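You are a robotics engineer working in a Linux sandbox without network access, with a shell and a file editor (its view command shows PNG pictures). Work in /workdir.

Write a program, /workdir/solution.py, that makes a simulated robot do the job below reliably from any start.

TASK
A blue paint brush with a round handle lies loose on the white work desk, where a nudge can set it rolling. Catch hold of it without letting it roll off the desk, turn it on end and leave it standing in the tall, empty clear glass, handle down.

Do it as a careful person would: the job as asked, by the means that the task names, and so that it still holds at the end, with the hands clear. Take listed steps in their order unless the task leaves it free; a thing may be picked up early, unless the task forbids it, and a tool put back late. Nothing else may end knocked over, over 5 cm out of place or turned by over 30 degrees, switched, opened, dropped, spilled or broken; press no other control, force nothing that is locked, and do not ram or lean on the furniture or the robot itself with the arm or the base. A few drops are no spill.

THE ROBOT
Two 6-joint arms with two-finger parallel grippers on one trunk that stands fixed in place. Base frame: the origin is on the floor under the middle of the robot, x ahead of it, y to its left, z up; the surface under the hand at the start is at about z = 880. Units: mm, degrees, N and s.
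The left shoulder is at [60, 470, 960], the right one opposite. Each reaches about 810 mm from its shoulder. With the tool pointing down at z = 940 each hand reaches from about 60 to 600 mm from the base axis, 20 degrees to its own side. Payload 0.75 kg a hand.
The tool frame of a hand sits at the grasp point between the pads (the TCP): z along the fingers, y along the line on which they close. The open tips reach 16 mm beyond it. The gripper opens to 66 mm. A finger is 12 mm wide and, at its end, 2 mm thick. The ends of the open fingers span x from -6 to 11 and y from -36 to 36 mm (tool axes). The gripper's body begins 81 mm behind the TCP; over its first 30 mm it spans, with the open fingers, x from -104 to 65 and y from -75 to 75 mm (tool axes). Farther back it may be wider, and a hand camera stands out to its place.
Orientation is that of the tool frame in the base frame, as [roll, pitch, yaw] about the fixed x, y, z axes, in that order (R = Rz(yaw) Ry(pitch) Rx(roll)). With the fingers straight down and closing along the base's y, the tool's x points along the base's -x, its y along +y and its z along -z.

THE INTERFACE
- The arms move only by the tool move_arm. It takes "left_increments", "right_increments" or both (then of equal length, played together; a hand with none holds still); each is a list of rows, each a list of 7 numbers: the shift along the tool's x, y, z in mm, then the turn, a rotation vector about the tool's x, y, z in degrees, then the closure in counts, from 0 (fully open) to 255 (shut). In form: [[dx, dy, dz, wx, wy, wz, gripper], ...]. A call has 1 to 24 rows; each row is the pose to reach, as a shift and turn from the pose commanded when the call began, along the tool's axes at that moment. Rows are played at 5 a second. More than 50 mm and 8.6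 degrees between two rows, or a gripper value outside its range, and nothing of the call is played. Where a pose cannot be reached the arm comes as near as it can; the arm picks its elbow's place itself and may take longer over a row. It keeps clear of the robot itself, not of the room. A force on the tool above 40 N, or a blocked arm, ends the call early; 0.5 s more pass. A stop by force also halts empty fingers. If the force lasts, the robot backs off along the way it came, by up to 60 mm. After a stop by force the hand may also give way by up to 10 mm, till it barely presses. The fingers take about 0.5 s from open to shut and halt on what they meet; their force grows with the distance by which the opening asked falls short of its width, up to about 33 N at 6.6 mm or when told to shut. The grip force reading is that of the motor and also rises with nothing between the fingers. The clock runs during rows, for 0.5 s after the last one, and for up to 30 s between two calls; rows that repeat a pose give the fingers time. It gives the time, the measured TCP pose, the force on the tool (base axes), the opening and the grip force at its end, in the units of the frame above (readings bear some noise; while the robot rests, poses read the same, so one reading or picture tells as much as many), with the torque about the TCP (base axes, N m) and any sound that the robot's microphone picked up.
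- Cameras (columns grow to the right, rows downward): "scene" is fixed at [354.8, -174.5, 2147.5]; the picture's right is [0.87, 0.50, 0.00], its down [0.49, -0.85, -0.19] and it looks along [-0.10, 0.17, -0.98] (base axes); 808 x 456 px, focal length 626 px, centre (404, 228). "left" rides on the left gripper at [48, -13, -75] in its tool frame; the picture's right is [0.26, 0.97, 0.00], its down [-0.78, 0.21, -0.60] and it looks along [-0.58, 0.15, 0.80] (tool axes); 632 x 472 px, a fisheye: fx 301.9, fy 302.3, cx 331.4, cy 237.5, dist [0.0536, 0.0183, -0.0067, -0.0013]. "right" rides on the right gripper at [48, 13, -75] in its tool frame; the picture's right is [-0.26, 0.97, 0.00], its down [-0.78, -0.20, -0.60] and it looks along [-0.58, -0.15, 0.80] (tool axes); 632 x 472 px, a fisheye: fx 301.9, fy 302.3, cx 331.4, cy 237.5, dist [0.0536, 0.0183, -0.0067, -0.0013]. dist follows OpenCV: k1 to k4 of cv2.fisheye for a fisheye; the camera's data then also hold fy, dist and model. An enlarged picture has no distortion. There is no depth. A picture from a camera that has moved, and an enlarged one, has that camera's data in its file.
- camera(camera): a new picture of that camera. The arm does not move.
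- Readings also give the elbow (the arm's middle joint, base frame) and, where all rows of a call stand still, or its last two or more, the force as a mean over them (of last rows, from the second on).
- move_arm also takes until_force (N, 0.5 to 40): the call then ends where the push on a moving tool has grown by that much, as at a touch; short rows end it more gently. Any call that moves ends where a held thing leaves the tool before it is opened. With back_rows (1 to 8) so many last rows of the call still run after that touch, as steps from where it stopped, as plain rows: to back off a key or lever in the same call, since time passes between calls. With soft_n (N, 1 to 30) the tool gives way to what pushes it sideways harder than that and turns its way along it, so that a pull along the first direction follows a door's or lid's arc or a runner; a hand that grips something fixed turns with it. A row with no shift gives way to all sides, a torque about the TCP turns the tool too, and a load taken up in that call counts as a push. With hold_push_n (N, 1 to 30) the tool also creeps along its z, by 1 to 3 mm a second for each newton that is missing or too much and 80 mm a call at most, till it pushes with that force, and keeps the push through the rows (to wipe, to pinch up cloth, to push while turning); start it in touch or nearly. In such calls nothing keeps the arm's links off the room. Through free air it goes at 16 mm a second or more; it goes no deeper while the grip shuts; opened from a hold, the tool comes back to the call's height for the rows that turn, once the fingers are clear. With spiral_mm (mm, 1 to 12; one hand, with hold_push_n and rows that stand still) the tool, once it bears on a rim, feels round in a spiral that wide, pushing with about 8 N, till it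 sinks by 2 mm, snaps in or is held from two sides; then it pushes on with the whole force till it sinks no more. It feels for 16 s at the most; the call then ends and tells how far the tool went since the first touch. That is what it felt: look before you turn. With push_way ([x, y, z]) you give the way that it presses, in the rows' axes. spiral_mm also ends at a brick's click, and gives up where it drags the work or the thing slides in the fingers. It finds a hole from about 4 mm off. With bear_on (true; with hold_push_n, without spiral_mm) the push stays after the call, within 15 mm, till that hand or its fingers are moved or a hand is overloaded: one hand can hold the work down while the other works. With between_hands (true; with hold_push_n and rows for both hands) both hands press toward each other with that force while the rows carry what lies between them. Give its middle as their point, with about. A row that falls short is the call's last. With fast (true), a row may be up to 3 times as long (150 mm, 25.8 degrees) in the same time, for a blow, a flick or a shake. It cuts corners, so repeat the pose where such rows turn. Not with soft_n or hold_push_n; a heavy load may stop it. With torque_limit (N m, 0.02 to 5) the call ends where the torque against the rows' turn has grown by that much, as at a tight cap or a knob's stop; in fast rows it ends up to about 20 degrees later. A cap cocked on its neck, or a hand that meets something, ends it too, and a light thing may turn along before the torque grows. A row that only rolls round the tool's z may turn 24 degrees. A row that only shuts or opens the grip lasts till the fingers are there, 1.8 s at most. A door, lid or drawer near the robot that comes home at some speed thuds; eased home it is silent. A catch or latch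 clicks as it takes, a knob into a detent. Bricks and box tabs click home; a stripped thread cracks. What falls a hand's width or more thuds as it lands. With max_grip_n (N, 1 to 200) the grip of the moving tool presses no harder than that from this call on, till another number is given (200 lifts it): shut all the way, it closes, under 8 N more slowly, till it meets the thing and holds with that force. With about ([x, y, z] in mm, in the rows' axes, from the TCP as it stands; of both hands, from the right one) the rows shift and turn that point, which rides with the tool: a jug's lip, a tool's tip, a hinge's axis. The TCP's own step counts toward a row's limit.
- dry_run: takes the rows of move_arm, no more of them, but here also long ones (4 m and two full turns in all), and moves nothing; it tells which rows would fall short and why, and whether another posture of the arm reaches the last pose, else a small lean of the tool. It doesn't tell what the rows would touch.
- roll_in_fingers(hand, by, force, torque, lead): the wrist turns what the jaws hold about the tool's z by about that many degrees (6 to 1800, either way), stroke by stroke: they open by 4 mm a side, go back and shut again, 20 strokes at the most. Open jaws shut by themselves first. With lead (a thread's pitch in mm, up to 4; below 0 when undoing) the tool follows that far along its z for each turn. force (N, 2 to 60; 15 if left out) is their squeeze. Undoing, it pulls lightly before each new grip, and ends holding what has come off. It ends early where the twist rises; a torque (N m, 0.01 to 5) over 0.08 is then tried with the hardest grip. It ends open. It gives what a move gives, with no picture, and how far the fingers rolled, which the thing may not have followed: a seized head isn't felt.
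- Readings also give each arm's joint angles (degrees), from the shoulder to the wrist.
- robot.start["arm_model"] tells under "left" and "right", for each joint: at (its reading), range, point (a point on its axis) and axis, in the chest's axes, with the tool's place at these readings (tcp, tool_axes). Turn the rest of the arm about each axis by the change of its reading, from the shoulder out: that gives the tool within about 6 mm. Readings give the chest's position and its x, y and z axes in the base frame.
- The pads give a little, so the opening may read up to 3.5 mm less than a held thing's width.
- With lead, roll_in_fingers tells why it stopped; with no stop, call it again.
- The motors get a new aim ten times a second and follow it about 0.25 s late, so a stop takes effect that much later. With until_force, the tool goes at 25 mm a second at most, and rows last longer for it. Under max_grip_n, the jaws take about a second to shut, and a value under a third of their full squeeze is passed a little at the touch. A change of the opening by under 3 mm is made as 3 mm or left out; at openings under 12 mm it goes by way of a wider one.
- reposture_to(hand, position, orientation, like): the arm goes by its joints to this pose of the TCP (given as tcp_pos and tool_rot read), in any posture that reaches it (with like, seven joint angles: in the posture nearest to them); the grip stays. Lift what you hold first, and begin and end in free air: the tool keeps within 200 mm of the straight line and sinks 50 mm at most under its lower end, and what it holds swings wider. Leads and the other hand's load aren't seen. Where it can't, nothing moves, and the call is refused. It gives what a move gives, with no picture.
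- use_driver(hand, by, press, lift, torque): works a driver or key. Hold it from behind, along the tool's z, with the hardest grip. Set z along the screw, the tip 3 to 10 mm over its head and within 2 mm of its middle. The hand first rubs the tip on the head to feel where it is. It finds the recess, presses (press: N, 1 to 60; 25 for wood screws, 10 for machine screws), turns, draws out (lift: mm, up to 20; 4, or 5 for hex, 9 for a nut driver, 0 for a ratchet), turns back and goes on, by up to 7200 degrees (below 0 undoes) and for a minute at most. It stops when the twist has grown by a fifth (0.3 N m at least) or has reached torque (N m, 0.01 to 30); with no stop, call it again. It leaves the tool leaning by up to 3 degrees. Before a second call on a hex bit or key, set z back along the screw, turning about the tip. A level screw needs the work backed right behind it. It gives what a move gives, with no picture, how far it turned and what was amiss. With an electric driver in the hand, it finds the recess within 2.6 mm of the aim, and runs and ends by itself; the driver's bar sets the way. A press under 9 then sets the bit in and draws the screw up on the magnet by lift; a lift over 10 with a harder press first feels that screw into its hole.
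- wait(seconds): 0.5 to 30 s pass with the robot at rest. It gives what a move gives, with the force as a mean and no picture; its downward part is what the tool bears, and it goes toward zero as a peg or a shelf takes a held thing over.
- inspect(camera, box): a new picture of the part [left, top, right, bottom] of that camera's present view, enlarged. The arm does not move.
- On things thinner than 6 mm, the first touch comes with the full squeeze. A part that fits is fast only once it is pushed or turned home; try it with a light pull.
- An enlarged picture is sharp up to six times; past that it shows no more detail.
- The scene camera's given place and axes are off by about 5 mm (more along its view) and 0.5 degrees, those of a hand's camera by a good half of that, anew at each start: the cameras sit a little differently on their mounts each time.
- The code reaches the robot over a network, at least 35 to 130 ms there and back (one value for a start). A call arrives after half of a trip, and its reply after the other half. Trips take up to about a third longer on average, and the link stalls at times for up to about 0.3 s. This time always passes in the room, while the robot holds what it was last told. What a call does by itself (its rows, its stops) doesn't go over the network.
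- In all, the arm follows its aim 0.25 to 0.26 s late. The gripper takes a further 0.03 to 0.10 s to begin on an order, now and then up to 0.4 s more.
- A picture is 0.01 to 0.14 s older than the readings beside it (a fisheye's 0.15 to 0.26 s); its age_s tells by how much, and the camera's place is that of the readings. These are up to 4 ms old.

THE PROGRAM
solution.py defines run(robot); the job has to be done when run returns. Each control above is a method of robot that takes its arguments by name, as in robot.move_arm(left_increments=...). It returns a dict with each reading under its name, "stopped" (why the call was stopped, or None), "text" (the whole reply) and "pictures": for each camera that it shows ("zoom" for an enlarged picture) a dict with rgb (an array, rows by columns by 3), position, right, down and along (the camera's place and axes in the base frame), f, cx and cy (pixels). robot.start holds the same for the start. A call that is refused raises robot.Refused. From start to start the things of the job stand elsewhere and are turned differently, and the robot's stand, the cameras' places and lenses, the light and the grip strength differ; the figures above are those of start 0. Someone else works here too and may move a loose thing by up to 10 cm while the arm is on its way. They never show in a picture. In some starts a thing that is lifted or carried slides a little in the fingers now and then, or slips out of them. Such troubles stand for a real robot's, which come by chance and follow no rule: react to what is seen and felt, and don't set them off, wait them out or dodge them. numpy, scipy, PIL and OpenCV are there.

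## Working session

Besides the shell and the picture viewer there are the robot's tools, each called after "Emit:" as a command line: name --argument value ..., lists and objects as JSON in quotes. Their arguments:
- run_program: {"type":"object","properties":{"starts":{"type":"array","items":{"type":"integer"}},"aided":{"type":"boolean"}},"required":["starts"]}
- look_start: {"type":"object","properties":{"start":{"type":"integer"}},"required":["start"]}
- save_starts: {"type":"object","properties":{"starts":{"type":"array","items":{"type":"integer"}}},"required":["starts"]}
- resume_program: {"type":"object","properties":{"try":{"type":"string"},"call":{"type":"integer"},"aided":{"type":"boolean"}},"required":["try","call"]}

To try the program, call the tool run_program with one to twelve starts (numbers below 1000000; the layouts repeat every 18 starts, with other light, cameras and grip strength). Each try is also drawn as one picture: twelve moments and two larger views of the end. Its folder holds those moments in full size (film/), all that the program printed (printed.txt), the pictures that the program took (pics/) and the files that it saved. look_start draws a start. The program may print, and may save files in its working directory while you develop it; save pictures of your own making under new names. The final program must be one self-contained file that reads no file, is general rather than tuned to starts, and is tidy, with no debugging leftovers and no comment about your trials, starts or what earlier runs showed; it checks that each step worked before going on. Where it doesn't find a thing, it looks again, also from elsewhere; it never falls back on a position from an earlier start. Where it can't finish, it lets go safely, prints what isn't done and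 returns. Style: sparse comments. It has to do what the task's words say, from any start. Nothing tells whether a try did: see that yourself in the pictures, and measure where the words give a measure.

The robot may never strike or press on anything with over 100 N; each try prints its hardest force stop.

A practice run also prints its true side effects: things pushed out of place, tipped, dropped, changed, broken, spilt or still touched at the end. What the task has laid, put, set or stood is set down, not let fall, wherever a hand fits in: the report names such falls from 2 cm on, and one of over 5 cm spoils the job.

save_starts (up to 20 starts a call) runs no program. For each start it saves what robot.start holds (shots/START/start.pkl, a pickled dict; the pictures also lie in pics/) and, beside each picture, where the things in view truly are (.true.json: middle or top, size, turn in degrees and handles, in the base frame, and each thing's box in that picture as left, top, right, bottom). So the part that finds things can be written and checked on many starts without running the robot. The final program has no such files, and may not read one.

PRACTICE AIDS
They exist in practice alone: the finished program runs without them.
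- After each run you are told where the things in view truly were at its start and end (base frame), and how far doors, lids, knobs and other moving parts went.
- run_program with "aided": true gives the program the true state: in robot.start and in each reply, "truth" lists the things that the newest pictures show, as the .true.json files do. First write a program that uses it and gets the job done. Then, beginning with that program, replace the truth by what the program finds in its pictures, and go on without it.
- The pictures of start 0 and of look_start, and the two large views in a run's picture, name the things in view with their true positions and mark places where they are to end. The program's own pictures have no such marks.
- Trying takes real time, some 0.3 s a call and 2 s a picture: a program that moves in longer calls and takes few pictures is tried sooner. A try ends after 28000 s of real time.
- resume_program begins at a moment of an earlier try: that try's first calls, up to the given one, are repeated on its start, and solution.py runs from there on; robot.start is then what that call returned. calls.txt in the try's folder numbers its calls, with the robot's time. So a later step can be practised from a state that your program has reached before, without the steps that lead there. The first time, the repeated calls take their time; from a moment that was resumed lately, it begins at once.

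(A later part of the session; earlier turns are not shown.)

Emit:
run_program --starts '[1008,1009,1010,1011,1012,1013,1014,1015,1016]'

```text
start 1008: the program ran to its end; ended at 92 s after 62 calls; force stops 0; side effects: none; picture: runs/022_start1008/film.png
truly, at the start (base frame, mm): art brush middle [359.0, 204.0, 885.0], turned 66.0 degrees; jar of brushes top [376.0, -155.0, 894.0], turned -113.0 degrees; tall glass middle [376.0, -155.0, 955.0], turned -113.0 degrees; focal bead middle [500.0, 230.0, 891.0], turned -90.0 degrees; focal bead middle [500.0, 300.0, 891.0], turned -90.0 degrees; focal bead middle [520.0, 265.0, 891.0], turned -90.0 degrees; picked heart charm middle [532.0, -100.0, 887.0], turned -84.0 degrees; picked star charm middle [560.0, -100.0, 887.0], turned -90.0 degrees; cream sorting dish middle [560.0, -100.0, 891.0], turned -90.0 degrees; jewelry pliers middle [593.0, 216.0, 888.0], turned -70.0 degrees; pink pick dish middle [570.0, 60.0, 891.0], turned -90.0 degrees; picked bear charm middle [588.0, -100.0, 887.0], turned -90.0 degrees; wet resin bezel pendant middle [520.0, 400.0, 882.0], turned -70.0 degrees; badge kit middle [533.0, -270.0, 883.0], turned -90.0 degrees; cured resin bezel pendant middle [500.0, 465.0, 882.0], turned -105.0 degrees; badge kit middle [531.0, -335.0, 883.0], turned -90.0 degrees
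truly, at the end (base frame, mm): art brush middle [361.0, -167.0, 1005.0], turned -136.0 degrees; tall glass middle [376.0, -155.0, 955.0], turned -113.0 degrees; cured resin bezel pendant middle [500.0, 465.0, 882.0], turned -105.0 degrees; focal bead middle [500.0, 300.0, 891.0], turned -90.0 degrees; wet resin bezel pendant middle [520.0, 400.0, 882.0], turned -70.0 degrees; badge kit middle [523.0, -400.0, 883.0], turned -90.0 degrees; order stand middle [520.0, -530.0, 985.0], turned -90.0 degrees; badge kit middle [531.0, -335.0, 883.0], turned -90.0 degrees; focal bead middle [520.0, 265.0, 891.0], turned -90.0 degrees; focal bead middle [500.0, 230.0, 891.0], turned -90.0 degrees; green finished dish middle [525.0, 570.0, 891.0], turned -90.0 degrees; badge kit middle [533.0, -270.0, 883.0], turned -90.0 degrees; badge press lever middle [699.0, -387.0, 1128.0], turned to -0.0 degrees (shut 0.0, open 55.0); letter stamping press letter dial middle [666.0, -525.0, 1007.0], turned to 0.0 degrees (shut 0.0, open 300.0); jewelry pliers middle [593.0, 216.0, 888.0], turned -70.0 degrees; letter stamping press lever middle [699.0, -557.0, 1124.0], turned to -0.0 degrees (shut 0.0, open 55.0)
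truly, parts that move: badge press lever turns from 0 (shut) to 55 (open) degrees: -0 at the start, -0 to -0 on the way, -0 at the end; badge press ram slides from 0 (shut) to 48 (open) mm: -0 at the start, -0 to -0 on the way, -0 at the end; bead scale tare button slides from 0 (shut) to 2 (open) mm: -0 at the start, -0 to -0 on the way, -0 at the end; label maker power switch turns from 0 (shut) to 36 (open) degrees: -0 at the start, -0 to -0 on the way, -0 at the end; label maker print button slides from 0 (shut) to 3 (open) mm: -0 at the start, -0 to -0 on the way, -0 at the end; letter stamping press letter dial turns from 0 (shut) to 300 (open) degrees: 0 at the start, 0 to 0 on the way, 0 at the end; letter stamping press lever turns from 0 (shut) to 55 (open) degrees: -0 at the start, -0 to -0 on the way, -0 at the end
The brush stands in the glass, handle down.

start 1009: the program ran to its end; ended at 93 s after 62 calls; force stops 0; side effects: none; picture: runs/022_start1009/film.png
truly, at the start (base frame, mm): art brush middle [381.0, 196.0, 885.0], turned -47.0 degrees; jar of brushes top [322.0, 36.0, 894.0], turned 6.0 degrees; tall glass middle [322.0, 36.0, 955.0], turned 6.0 degrees; focal bead middle [500.0, 250.0, 891.0], turned -90.0 degrees; focal bead middle [500.0, 180.0, 891.0], turned -90.0 degrees; focal bead middle [520.0, 215.0, 891.0], turned -90.0 degrees; wet resin bezel pendant middle [520.0, 350.0, 882.0], turned -70.0 degrees; picked heart charm middle [532.0, -150.0, 887.0], turned -84.0 degrees; cured resin bezel pendant middle [500.0, 415.0, 882.0], turned -105.0 degrees; picked star charm middle [560.0, -150.0, 887.0], turned -90.0 degrees; cream sorting dish middle [560.0, -150.0, 891.0], turned -90.0 degrees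; pink pick dish middle [570.0, 10.0, 891.0], turned -90.0 degrees; jewelry pliers middle [593.0, 167.0, 888.0], turned -70.0 degrees; picked bear charm middle [588.0, -150.0, 887.0], turned -90.0 degrees; green finished dish middle [525.0, 520.0, 891.0], turned -90.0 degrees; badge kit middle [533.0, -320.0, 883.0], turned -90.0 degrees
truly, at the end (base frame, mm): art brush middle [303.0, 34.0, 1005.0], turned -160.0 degrees; jar of brushes top [322.0, 36.0, 894.0], turned 6.0 degrees; cured resin bezel pendant middle [500.0, 415.0, 882.0], turned -105.0 degrees; badge kit middle [523.0, -450.0, 883.0], turned -90.0 degrees; wet resin bezel pendant middle [520.0, 350.0, 882.0], turned -70.0 degrees; badge kit middle [531.0, -385.0, 883.0], turned -90.0 degrees; focal bead middle [500.0, 250.0, 891.0], turned -90.0 degrees; green finished dish middle [525.0, 520.0, 891.0], turned -90.0 degrees; badge kit middle [533.0, -320.0, 883.0], turned -90.0 degrees; order stand middle [520.0, -580.0, 985.0], turned -90.0 degrees; focal bead middle [520.0, 215.0, 891.0], turned -90.0 degrees; focal bead middle [500.0, 180.0, 891.0], turned -90.0 degrees; badge press lever middle [699.0, -437.0, 1128.0], turned to -0.0 degrees (shut 0.0, open 55.0); tall glass middle [322.0, 36.0, 955.0], turned 6.0 degrees; letter stamping press letter dial middle [666.0, -575.0, 1007.0], turned to 0.0 degrees (shut 0.0, open 300.0)
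truly, parts that move: badge press lever turns from 0 (shut) to 55 (open) degrees: -0 at the start, -0 to -0 on the way, -0 at the end; eyelet press lever turns from 0 (shut) to 55 (open) degrees: -0 at the start, -0 to -0 on the way, -0 at the end; letter stamping press letter dial turns from 0 (shut) to 300 (open) degrees: 0 at the start, 0 to 0 on the way, 0 at the end
The brush stands in the glass, handle down.

start 1010: the program ran to its end; ended at 89 s after 62 calls; force stops 0; side effects: none; picture: runs/022_start1010/film.png
truly, at the start (base frame, mm): art brush middle [306.0, 194.0, 885.0], turned -4.0 degrees; jar of brushes top [385.0, -119.0, 894.0], turned 51.0 degrees; tall glass middle [385.0, -119.0, 955.0], turned 51.0 degrees; focal bead middle [500.0, 230.0, 891.0], turned -90.0 degrees; focal bead middle [520.0, 265.0, 891.0], turned -90.0 degrees; focal bead middle [500.0, 300.0, 891.0], turned -90.0 degrees; picked heart charm middle [532.0, -100.0, 887.0], turned -84.0 degrees; picked star charm middle [560.0, -100.0, 887.0], turned -90.0 degrees; cream sorting dish middle [560.0, -100.0, 891.0], turned -90.0 degrees; pink pick dish middle [570.0, 60.0, 891.0], turned -90.0 degrees; jewelry pliers middle [593.0, 216.0, 888.0], turned -70.0 degrees; picked bear charm middle [588.0, -100.0, 887.0], turned -90.0 degrees; badge kit middle [533.0, -270.0, 883.0], turned -90.0 degrees; badge kit middle [531.0, -335.0, 883.0], turned -90.0 degrees; felt buffing block middle [635.0, -200.0, 897.0], turned -85.0 degrees; cured resin bezel pendant middle [500.0, 465.0, 882.0], turned -105.0 degrees
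truly, at the end (base frame, mm): art brush middle [402.0, -127.0, 1005.0], turned -27.0 degrees; ordered wristlet middle [520.0, -583.0, 1021.0], turned 0.0 degrees; cured resin bezel pendant middle [500.0, 465.0, 882.0], turned -105.0 degrees; focal bead middle [500.0, 300.0, 891.0], turned -90.0 degrees; badge kit middle [523.0, -400.0, 883.0], turned -90.0 degrees; order stand middle [520.0, -530.0, 985.0], turned -90.0 degrees; badge kit middle [531.0, -335.0, 883.0], turned -90.0 degrees; tall glass middle [385.0, -119.0, 955.0], turned 51.0 degrees; focal bead middle [520.0, 265.0, 891.0], turned -90.0 degrees; focal bead middle [500.0, 230.0, 891.0], turned -90.0 degrees; green finished dish middle [525.0, 570.0, 891.0], turned -90.0 degrees; badge kit middle [533.0, -270.0, 883.0], turned -90.0 degrees; badge press lever middle [699.0, -387.0, 1128.0], turned to -0.0 degrees (shut 0.0, open 55.0); letter stamping press letter dial middle [666.0, -525.0, 1007.0], turned to 0.0 degrees (shut 0.0, open 300.0); jewelry pliers middle [593.0, 216.0, 888.0], turned -70.0 degrees; letter stamping press lever middle [699.0, -557.0, 1124.0], turned to -0.0 degrees (shut 0.0, open 55.0)
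truly, parts that move: badge press lever turns from 0 (shut) to 55 (open) degrees: -0 at the start, -0 to -0 on the way, -0 at the end; letter stamping press letter dial turns from 0 (shut) to 300 (open) degrees: 0 at the start, 0 to 0 on the way, 0 at the end; badge press ram slides from 0 (shut) to 48 (open) mm: -0 at the start, -0 to -0 on the way, -0 at the end; bead scale tare button slides from 0 (shut) to 2 (open) mm: -0 at the start, -0 to -0 on the way, -0 at the end; label maker power switch turns from 0 (shut) to 36 (open) degrees: -0 at the start, -0 to -0 on the way, -0 at the end; letter stamping press lever turns from 0 (shut) to 55 (open) degrees: -0 at the start, -0 to -0 on the way, -0 at the end
The brush stands in the glass, handle down.

start 1011: the program ran to its end; ended at 92 s after 59 calls; force stops 0; side effects: none; picture: runs/022_start1011/film.png
truly, at the start (base frame, mm): art brush middle [419.0, 185.0, 885.0], turned 173.0 degrees; jar of brushes top [362.0, -133.0, 894.0], turned -155.0 degrees; tall glass middle [362.0, -133.0, 955.0], turned -155.0 degrees; focal bead middle [500.0, 230.0, 891.0], turned -90.0 degrees; focal bead middle [500.0, 300.0, 891.0], turned -90.0 degrees; focal bead middle [520.0, 265.0, 891.0], turned -90.0 degrees; picked heart charm middle [532.0, -100.0, 887.0], turned -84.0 degrees; jewelry pliers middle [593.0, 216.0, 888.0], turned -70.0 degrees; pink pick dish middle [570.0, 60.0, 891.0], turned -90.0 degrees; picked star charm middle [560.0, -100.0, 887.0], turned -90.0 degrees; cream sorting dish middle [560.0, -100.0, 891.0], turned -90.0 degrees; badge kit middle [533.0, -270.0, 883.0], turned -90.0 degrees; wet resin bezel pendant middle [520.0, 400.0, 882.0], turned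 -70.0 degrees; picked bear charm middle [588.0, -100.0, 887.0], turned -90.0 degrees; badge kit middle [531.0, -335.0, 883.0], turned -90.0 degrees; cured resin bezel pendant middle [500.0, 465.0, 882.0], turned -105.0 degrees
truly, at the end (base frame, mm): art brush middle [359.0, -114.0, 1005.0], turned 99.0 degrees; jar of brushes top [362.0, -133.0, 894.0], turned -155.0 degrees; cured resin bezel pendant middle [500.0, 465.0, 882.0], turned -105.0 degrees; badge kit middle [523.0, -400.0, 883.0], turned -90.0 degrees; order stand middle [520.0, -530.0, 985.0], turned -90.0 degrees; focal bead middle [500.0, 300.0, 891.0], turned -90.0 degrees; tall glass middle [362.0, -133.0, 955.0], turned -155.0 degrees; wet resin bezel pendant middle [520.0, 400.0, 882.0], turned -70.0 degrees; badge kit middle [531.0, -335.0, 883.0], turned -90.0 degrees; focal bead middle [520.0, 265.0, 891.0], turned -90.0 degrees; focal bead middle [500.0, 230.0, 891.0], turned -90.0 degrees; badge kit middle [533.0, -270.0, 883.0], turned -90.0 degrees; green finished dish middle [525.0, 570.0, 891.0], turned -90.0 degrees; badge press lever middle [699.0, -387.0, 1128.0], turned to -0.0 degrees (shut 0.0, open 55.0); letter stamping press letter dial middle [666.0, -525.0, 1007.0], turned to 0.0 degrees (shut 0.0, open 300.0); jewelry pliers middle [593.0, 216.0, 888.0], turned -70.0 degrees
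truly, parts that move: badge press lever turns from 0 (shut) to 55 (open) degrees: -0 at the start, -0 to -0 on the way, -0 at the end; badge press ram slides from 0 (shut) to 48 (open) mm: -0 at the start, -0 to -0 on the way, -0 at the end; bead scale tare button slides from 0 (shut) to 2 (open) mm: -0 at the start, -0 to -0 on the way, -0 at the end; letter stamping press letter dial turns from 0 (shut) to 300 (open) degrees: 0 at the start, 0 to 0 on the way, 0 at the end
The brush stands in the glass, handle down.

start 1012: the program ran to its end; ended at 95 s after 63 calls; force stops 0; side effects: none; picture: runs/022_start1012/film.png
truly, at the start (base frame, mm): art brush middle [384.0, 141.0, 885.0], turned 146.0 degrees; jar of brushes top [407.0, -89.0, 894.0], turned -20.0 degrees; tall glass middle [407.0, -89.0, 955.0], turned -20.0 degrees; focal bead middle [500.0, 280.0, 891.0], turned -90.0 degrees; focal bead middle [520.0, 315.0, 891.0], turned -90.0 degrees; focal bead middle [500.0, 350.0, 891.0], turned -90.0 degrees; pink pick dish middle [570.0, 110.0, 891.0], turned -90.0 degrees; picked heart charm middle [532.0, -50.0, 887.0], turned -84.0 degrees; badge kit middle [533.0, -220.0, 883.0], turned -90.0 degrees; jewelry pliers middle [593.0, 267.0, 888.0], turned -70.0 degrees; picked star charm middle [560.0, -50.0, 887.0], turned -90.0 degrees; cream sorting dish middle [560.0, -50.0, 891.0], turned -90.0 degrees; badge kit middle [531.0, -285.0, 883.0], turned -90.0 degrees; picked bear charm middle [588.0, -50.0, 887.0], turned -90.0 degrees; badge kit middle [523.0, -350.0, 883.0], turned -90.0 degrees; wet resin bezel pendant middle [520.0, 450.0, 882.0], turned -70.0 degrees
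truly, at the end (base frame, mm): art brush middle [393.0, -74.0, 1005.0], turned 136.0 degrees; jar of brushes top [407.0, -89.0, 894.0], turned -20.0 degrees; ordered wristlet middle [520.0, -533.0, 1021.0], turned 0.0 degrees; focal bead middle [500.0, 350.0, 891.0], turned -90.0 degrees; order stand middle [520.0, -480.0, 985.0], turned -90.0 degrees; focal bead middle [500.0, 280.0, 891.0], turned -90.0 degrees; focal bead middle [520.0, 315.0, 891.0], turned -90.0 degrees; badge kit middle [523.0, -350.0, 883.0], turned -90.0 degrees; badge kit middle [531.0, -285.0, 883.0], turned -90.0 degrees; tall glass middle [407.0, -89.0, 955.0], turned -20.0 degrees; badge kit middle [533.0, -220.0, 883.0], turned -90.0 degrees; letter stamping press letter dial middle [666.0, -475.0, 1007.0], turned to 0.0 degrees (shut 0.0, open 300.0); jewelry pliers middle [593.0, 267.0, 888.0], turned -70.0 degrees; badge press lever middle [699.0, -337.0, 1128.0], turned to -0.0 degrees (shut 0.0, open 55.0); letter stamping press lever middle [699.0, -507.0, 1124.0], turned to -0.0 degrees (shut 0.0, open 55.0)
truly, parts that move: letter stamping press letter dial turns from 0 (shut) to 300 (open) degrees: 0 at the start, 0 to 0 on the way, 0 at the end; badge press lever turns from 0 (shut) to 55 (open) degrees: -0 at the start, -0 to -0 on the way, -0 at the end; letter stamping press lever turns from 0 (shut) to 55 (open) degrees: -0 at the start, -0 to -0 on the way, -0 at the end; bead scale tare button slides from 0 (shut) to 2 (open) mm: -0 at the start, -0 to -0 on the way, -0 at the end; badge press ram slides from 0 (shut) to 48 (open) mm: -0 at the start, -0 to -0 on the way, -0 at the end; label maker power switch turns from 0 (shut) to 36 (open) degrees: -0 at the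 start, -0 to -0 on the way, -0 at the end
The brush stands in the glass, handle down.

start 1013: the program ran to its end; ended at 98 s after 63 calls; force stops 0; side effects: none; picture: runs/022_start1013/film.png
truly, at the start (base frame, mm): art brush middle [368.0, 122.0, 885.0], turned -154.0 degrees; jar of brushes top [235.0, -175.0, 894.0], turned 159.0 degrees; tall glass middle [235.0, -175.0, 955.0], turned 159.0 degrees; picked heart charm middle [532.0, -200.0, 887.0], turned -84.0 degrees; focal bead middle [500.0, 130.0, 891.0], turned -90.0 degrees; picked star charm middle [560.0, -200.0, 887.0], turned -90.0 degrees; cream sorting dish middle [560.0, -200.0, 891.0], turned -90.0 degrees; focal bead middle [500.0, 200.0, 891.0], turned -90.0 degrees; focal bead middle [520.0, 165.0, 891.0], turned -90.0 degrees; picked bear charm middle [588.0, -200.0, 887.0], turned -90.0 degrees; pink pick dish middle [570.0, -40.0, 891.0], turned -90.0 degrees; badge kit middle [533.0, -370.0, 883.0], turned -90.0 degrees; jewelry pliers middle [593.0, 116.0, 888.0], turned -70.0 degrees; felt buffing block middle [635.0, -300.0, 897.0], turned -85.0 degrees; badge kit middle [531.0, -435.0, 883.0], turned -90.0 degrees; bead scale tare button middle [699.0, -190.0, 899.0], slid to -0.0 (shut 0.0, open 2.0)
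truly, at the end (base frame, mm): art brush middle [253.0, -182.0, 1005.0], turned -28.0 degrees; jar of brushes top [235.0, -175.0, 894.0], turned 159.0 degrees; tall glass middle [235.0, -175.0, 955.0], turned 159.0 degrees; badge kit middle [531.0, -435.0, 883.0], turned -90.0 degrees; badge kit middle [533.0, -370.0, 883.0], turned -90.0 degrees; badge kit middle [523.0, -500.0, 883.0], turned -90.0 degrees; ordered wristlet middle [520.0, -683.0, 1021.0], turned 0.0 degrees; order stand middle [520.0, -630.0, 985.0], turned -90.0 degrees; picked heart charm middle [532.0, -200.0, 887.0], turned -84.0 degrees; badge press lever middle [699.0, -487.0, 1128.0], turned to -0.0 degrees (shut 0.0, open 55.0); picked star charm middle [560.0, -200.0, 887.0], turned -90.0 degrees; cream sorting dish middle [560.0, -200.0, 891.0], turned -90.0 degrees; focal bead middle [500.0, 130.0, 891.0], turned -90.0 degrees; felt buffing block middle [635.0, -300.0, 897.0], turned -85.0 degrees; picked bear charm middle [588.0, -200.0, 887.0], turned -90.0 degrees
truly, parts that move: bead scale tare button slides from 0 (shut) to 2 (open) mm: -0 at the start, -0 to -0 on the way, -0 at the end; badge press lever turns from 0 (shut) to 55 (open) degrees: -0 at the start, -0 to -0 on the way, -0 at the end
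The brush stands in the glass, handle down.

start 1014: the program ran to its end; ended at 108 s after 77 calls; force stops 0; side effects: none; picture: runs/022_start1014/film.png
truly, at the start (base frame, mm): art brush middle [393.0, 226.0, 885.0], turned 54.0 degrees; jar of brushes top [384.0, -16.0, 894.0], turned 110.0 degrees; tall glass middle [384.0, -16.0, 955.0], turned 110.0 degrees; picked heart charm middle [532.0, -100.0, 887.0], turned -84.0 degrees; focal bead middle [500.0, 230.0, 891.0], turned -90.0 degrees; focal bead middle [500.0, 300.0, 891.0], turned -90.0 degrees; focal bead middle [520.0, 265.0, 891.0], turned -90.0 degrees; picked star charm middle [560.0, -100.0, 887.0], turned -90.0 degrees; cream sorting dish middle [560.0, -100.0, 891.0], turned -90.0 degrees; picked bear charm middle [588.0, -100.0, 887.0], turned -90.0 degrees; pink pick dish middle [570.0, 60.0, 891.0], turned -90.0 degrees; jewelry pliers middle [593.0, 217.0, 888.0], turned -70.0 degrees; badge kit middle [533.0, -270.0, 883.0], turned -90.0 degrees; wet resin bezel pendant middle [520.0, 400.0, 882.0], turned -70.0 degrees; cured resin bezel pendant middle [500.0, 465.0, 882.0], turned -105.0 degrees; felt buffing block middle [635.0, -200.0, 897.0], turned -85.0 degrees
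truly, at the end (base frame, mm): art brush middle [379.0, -33.0, 1005.0], turned -101.0 degrees; jar of brushes top [384.0, -16.0, 894.0], turned 110.0 degrees; ordered wristlet middle [520.0, -583.0, 1021.0], turned 0.0 degrees; focal bead middle [500.0, 300.0, 891.0], turned -90.0 degrees; wet resin bezel pendant middle [520.0, 400.0, 882.0], turned -70.0 degrees; badge kit middle [523.0, -400.0, 883.0], turned -90.0 degrees; order stand middle [520.0, -530.0, 985.0], turned -90.0 degrees; focal bead middle [520.0, 265.0, 891.0], turned -90.0 degrees; badge kit middle [531.0, -335.0, 883.0], turned -90.0 degrees; focal bead middle [500.0, 230.0, 891.0], turned -90.0 degrees; badge kit middle [533.0, -270.0, 883.0], turned -90.0 degrees; badge press lever middle [699.0, -387.0, 1128.0], turned to -0.0 degrees (shut 0.0, open 55.0); letter stamping press letter dial middle [666.0, -525.0, 1007.0], turned to 0.0 degrees (shut 0.0, open 300.0); jewelry pliers middle [593.0, 217.0, 888.0], turned -70.0 degrees
truly, parts that move: badge press lever turns from 0 (shut) to 55 (open) degrees: -0 at the start, -0 to -0 on the way, -0 at the end; resin doser plunger slides from 0 (shut) to 12 (open) mm: -0 at the start, -0 to -0 on the way, -0 at the end; resin curing lamp start button slides from 0 (shut) to 3 (open) mm: -0 at the start, -0 to -0 on the way, -0 at the end; badge press ram slides from 0 (shut) to 48 (open) mm: -0 at the start, -0 to -0 on the way, -0 at the end; bead scale tare button slides from 0 (shut) to 2 (open) mm: -0 at the start, -0 to -0 on the way, -0 at the end; letter stamping press letter dial turns from 0 (shut) to 300 (open) degrees: 0 at the start, 0 to 0 on the way, 0 at the end
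Taking a fresh look: the brush isn't under the hand.
The brush stands in the glass, handle down.

start 1015: the program ran to its end; ended at 92 s after 61 calls; force stops 0; side effects: none; picture: runs/022_start1015/film.png
truly, at the start (base frame, mm): art brush middle [399.0, 144.0, 885.0], turned -114.0 degrees; jar of brushes top [492.0, -22.0, 894.0], turned -159.0 degrees; tall glass middle [492.0, -22.0, 955.0], turned -159.0 degrees; focal bead middle [550.0, 230.0, 891.0], turned -90.0 degrees; focal bead middle [550.0, 300.0, 891.0], turned -90.0 degrees; focal bead middle [570.0, 265.0, 891.0], turned -90.0 degrees; wet resin bezel pendant middle [570.0, 400.0, 882.0], turned -70.0 degrees; jewelry pliers middle [643.0, 216.0, 888.0], turned -70.0 degrees; cured resin bezel pendant middle [550.0, 465.0, 882.0], turned -105.0 degrees; picked heart charm middle [582.0, -100.0, 887.0], turned -84.0 degrees; pink pick dish middle [620.0, 60.0, 891.0], turned -90.0 degrees; picked star charm middle [610.0, -100.0, 887.0], turned -90.0 degrees; cream sorting dish middle [610.0, -100.0, 891.0], turned -90.0 degrees; picked bear charm middle [638.0, -100.0, 887.0], turned -90.0 degrees; badge kit middle [583.0, -270.0, 883.0], turned -90.0 degrees; green finished dish middle [575.0, 570.0, 891.0], turned -90.0 degrees
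truly, at the end (base frame, mm): art brush middle [496.0, -2.0, 1005.0], turned 81.0 degrees; cured resin bezel pendant middle [550.0, 465.0, 882.0], turned -105.0 degrees; badge kit middle [573.0, -400.0, 883.0], turned -90.0 degrees; focal bead middle [550.0, 300.0, 891.0], turned -90.0 degrees; order stand middle [570.0, -530.0, 985.0], turned -90.0 degrees; wet resin bezel pendant middle [570.0, 400.0, 882.0], turned -70.0 degrees; badge kit middle [581.0, -335.0, 883.0], turned -90.0 degrees; focal bead middle [570.0, 265.0, 891.0], turned -90.0 degrees; focal bead middle [550.0, 230.0, 891.0], turned -90.0 degrees; badge kit middle [583.0, -270.0, 883.0], turned -90.0 degrees; green finished dish middle [575.0, 570.0, 891.0], turned -90.0 degrees
truly, parts that move: badge press lever turns from 0 (shut) to 55 (open) degrees: -0 at the start, -0 to -0 on the way, -0 at the end; bead scale tare button slides from 0 (shut) to 2 (open) mm: -0 at the start, -0 to -0 on the way, -0 at the end; badge press ram slides from 0 (shut) to 48 (open) mm: -0 at the start, -0 to -0 on the way, -0 at the end
The brush stands in the glass, handle down.

start 1016: the program ran to its end; ended at 91 s after 63 calls; force stops 0; side effects: none; picture: runs/022_start1016/film.png
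truly, at the start (base frame, mm): art brush middle [395.0, 162.0, 885.0], turned -131.0 degrees; jar of brushes top [349.0, -216.0, 894.0], turned 25.0 degrees; tall glass middle [349.0, -216.0, 955.0], turned 25.0 degrees; picked heart charm middle [532.0, -150.0, 887.0], turned -84.0 degrees; picked star charm middle [560.0, -150.0, 887.0], turned -90.0 degrees; cream sorting dish middle [560.0, -150.0, 891.0], turned -90.0 degrees; focal bead middle [500.0, 180.0, 891.0], turned -90.0 degrees; picked bear charm middle [588.0, -150.0, 887.0], turned -90.0 degrees; badge kit middle [533.0, -320.0, 883.0], turned -90.0 degrees; focal bead middle [500.0, 250.0, 891.0], turned -90.0 degrees; focal bead middle [520.0, 215.0, 891.0], turned -90.0 degrees; pink pick dish middle [570.0, 10.0, 891.0], turned -90.0 degrees; felt buffing block middle [635.0, -250.0, 897.0], turned -85.0 degrees; jewelry pliers middle [593.0, 167.0, 888.0], turned -70.0 degrees; badge kit middle [523.0, -450.0, 883.0], turned -90.0 degrees; wet resin bezel pendant middle [520.0, 350.0, 882.0], turned -70.0 degrees
truly, at the end (base frame, mm): art brush middle [345.0, -197.0, 1004.0], turned 99.0 degrees; jar of brushes top [349.0, -216.0, 894.0], turned 26.0 degrees; tall glass middle [349.0, -216.0, 955.0], turned 26.0 degrees; cured resin bezel pendant middle [500.0, 415.0, 882.0], turned -105.0 degrees; ordered wristlet middle [520.0, -633.0, 1021.0], turned 0.0 degrees; badge kit middle [523.0, -450.0, 883.0], turned -90.0 degrees; badge kit middle [531.0, -385.0, 883.0], turned -90.0 degrees; wet resin bezel pendant middle [520.0, 350.0, 882.0], turned -70.0 degrees; badge kit middle [533.0, -320.0, 883.0], turned -90.0 degrees; focal bead middle [500.0, 250.0, 891.0], turned -90.0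 degrees; green finished dish middle [525.0, 520.0, 891.0], turned -90.0 degrees; order stand middle [520.0, -580.0, 985.0], turned -90.0 degrees; focal bead middle [520.0, 215.0, 891.0], turned -90.0 degrees; focal bead middle [500.0, 180.0, 891.0], turned -90.0 degrees; badge press lever middle [699.0, -437.0, 1128.0], turned to -0.0 degrees (shut 0.0, open 55.0); letter stamping press letter dial middle [666.0, -575.0, 1007.0], turned to 0.0 degrees (shut 0.0, open 300.0)
truly, parts that move: badge press lever turns from 0 (shut) to 55 (open) degrees: -0 at the start, -0 to -0 on the way, -0 at the end; letter stamping press letter dial turns from 0 (shut) to 300 (open) degrees: 0 at the start, 0 to 0 on the way, 0 at the end; eyelet press lever turns from 0 (shut) to 55 (open) degrees: -0 at the start, -0 to -0 on the way, -0 at the end; badge press ram slides from 0 (shut) to 48 (open) mm: -0 at the start, -0 to -0 on the way, -0 at the end; bead scale tare button slides from 0 (shut) to 2 (open) mm: -0 at the start, -0 to -0 on the way, -0 at the end
The brush stands in the glass, handle down.
```

```bash
cd /workdir && wc -l solution.py && md5sum solution.py && ls runs | tail -20
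```

```text
1097 solution.py
e2dd93a4bfdcd76c7d6b9cb1d186049c  solution.py
017_start26
017_start27
017_start29
018_start22
018_start30
019_start31
019_start35
020_start35
021_start32
021_start33
021_start34
022_start1008
022_start1009
022_start1010
022_start1011
022_start1012
022_start1013
022_start1014
022_start1015
022_start1016
```

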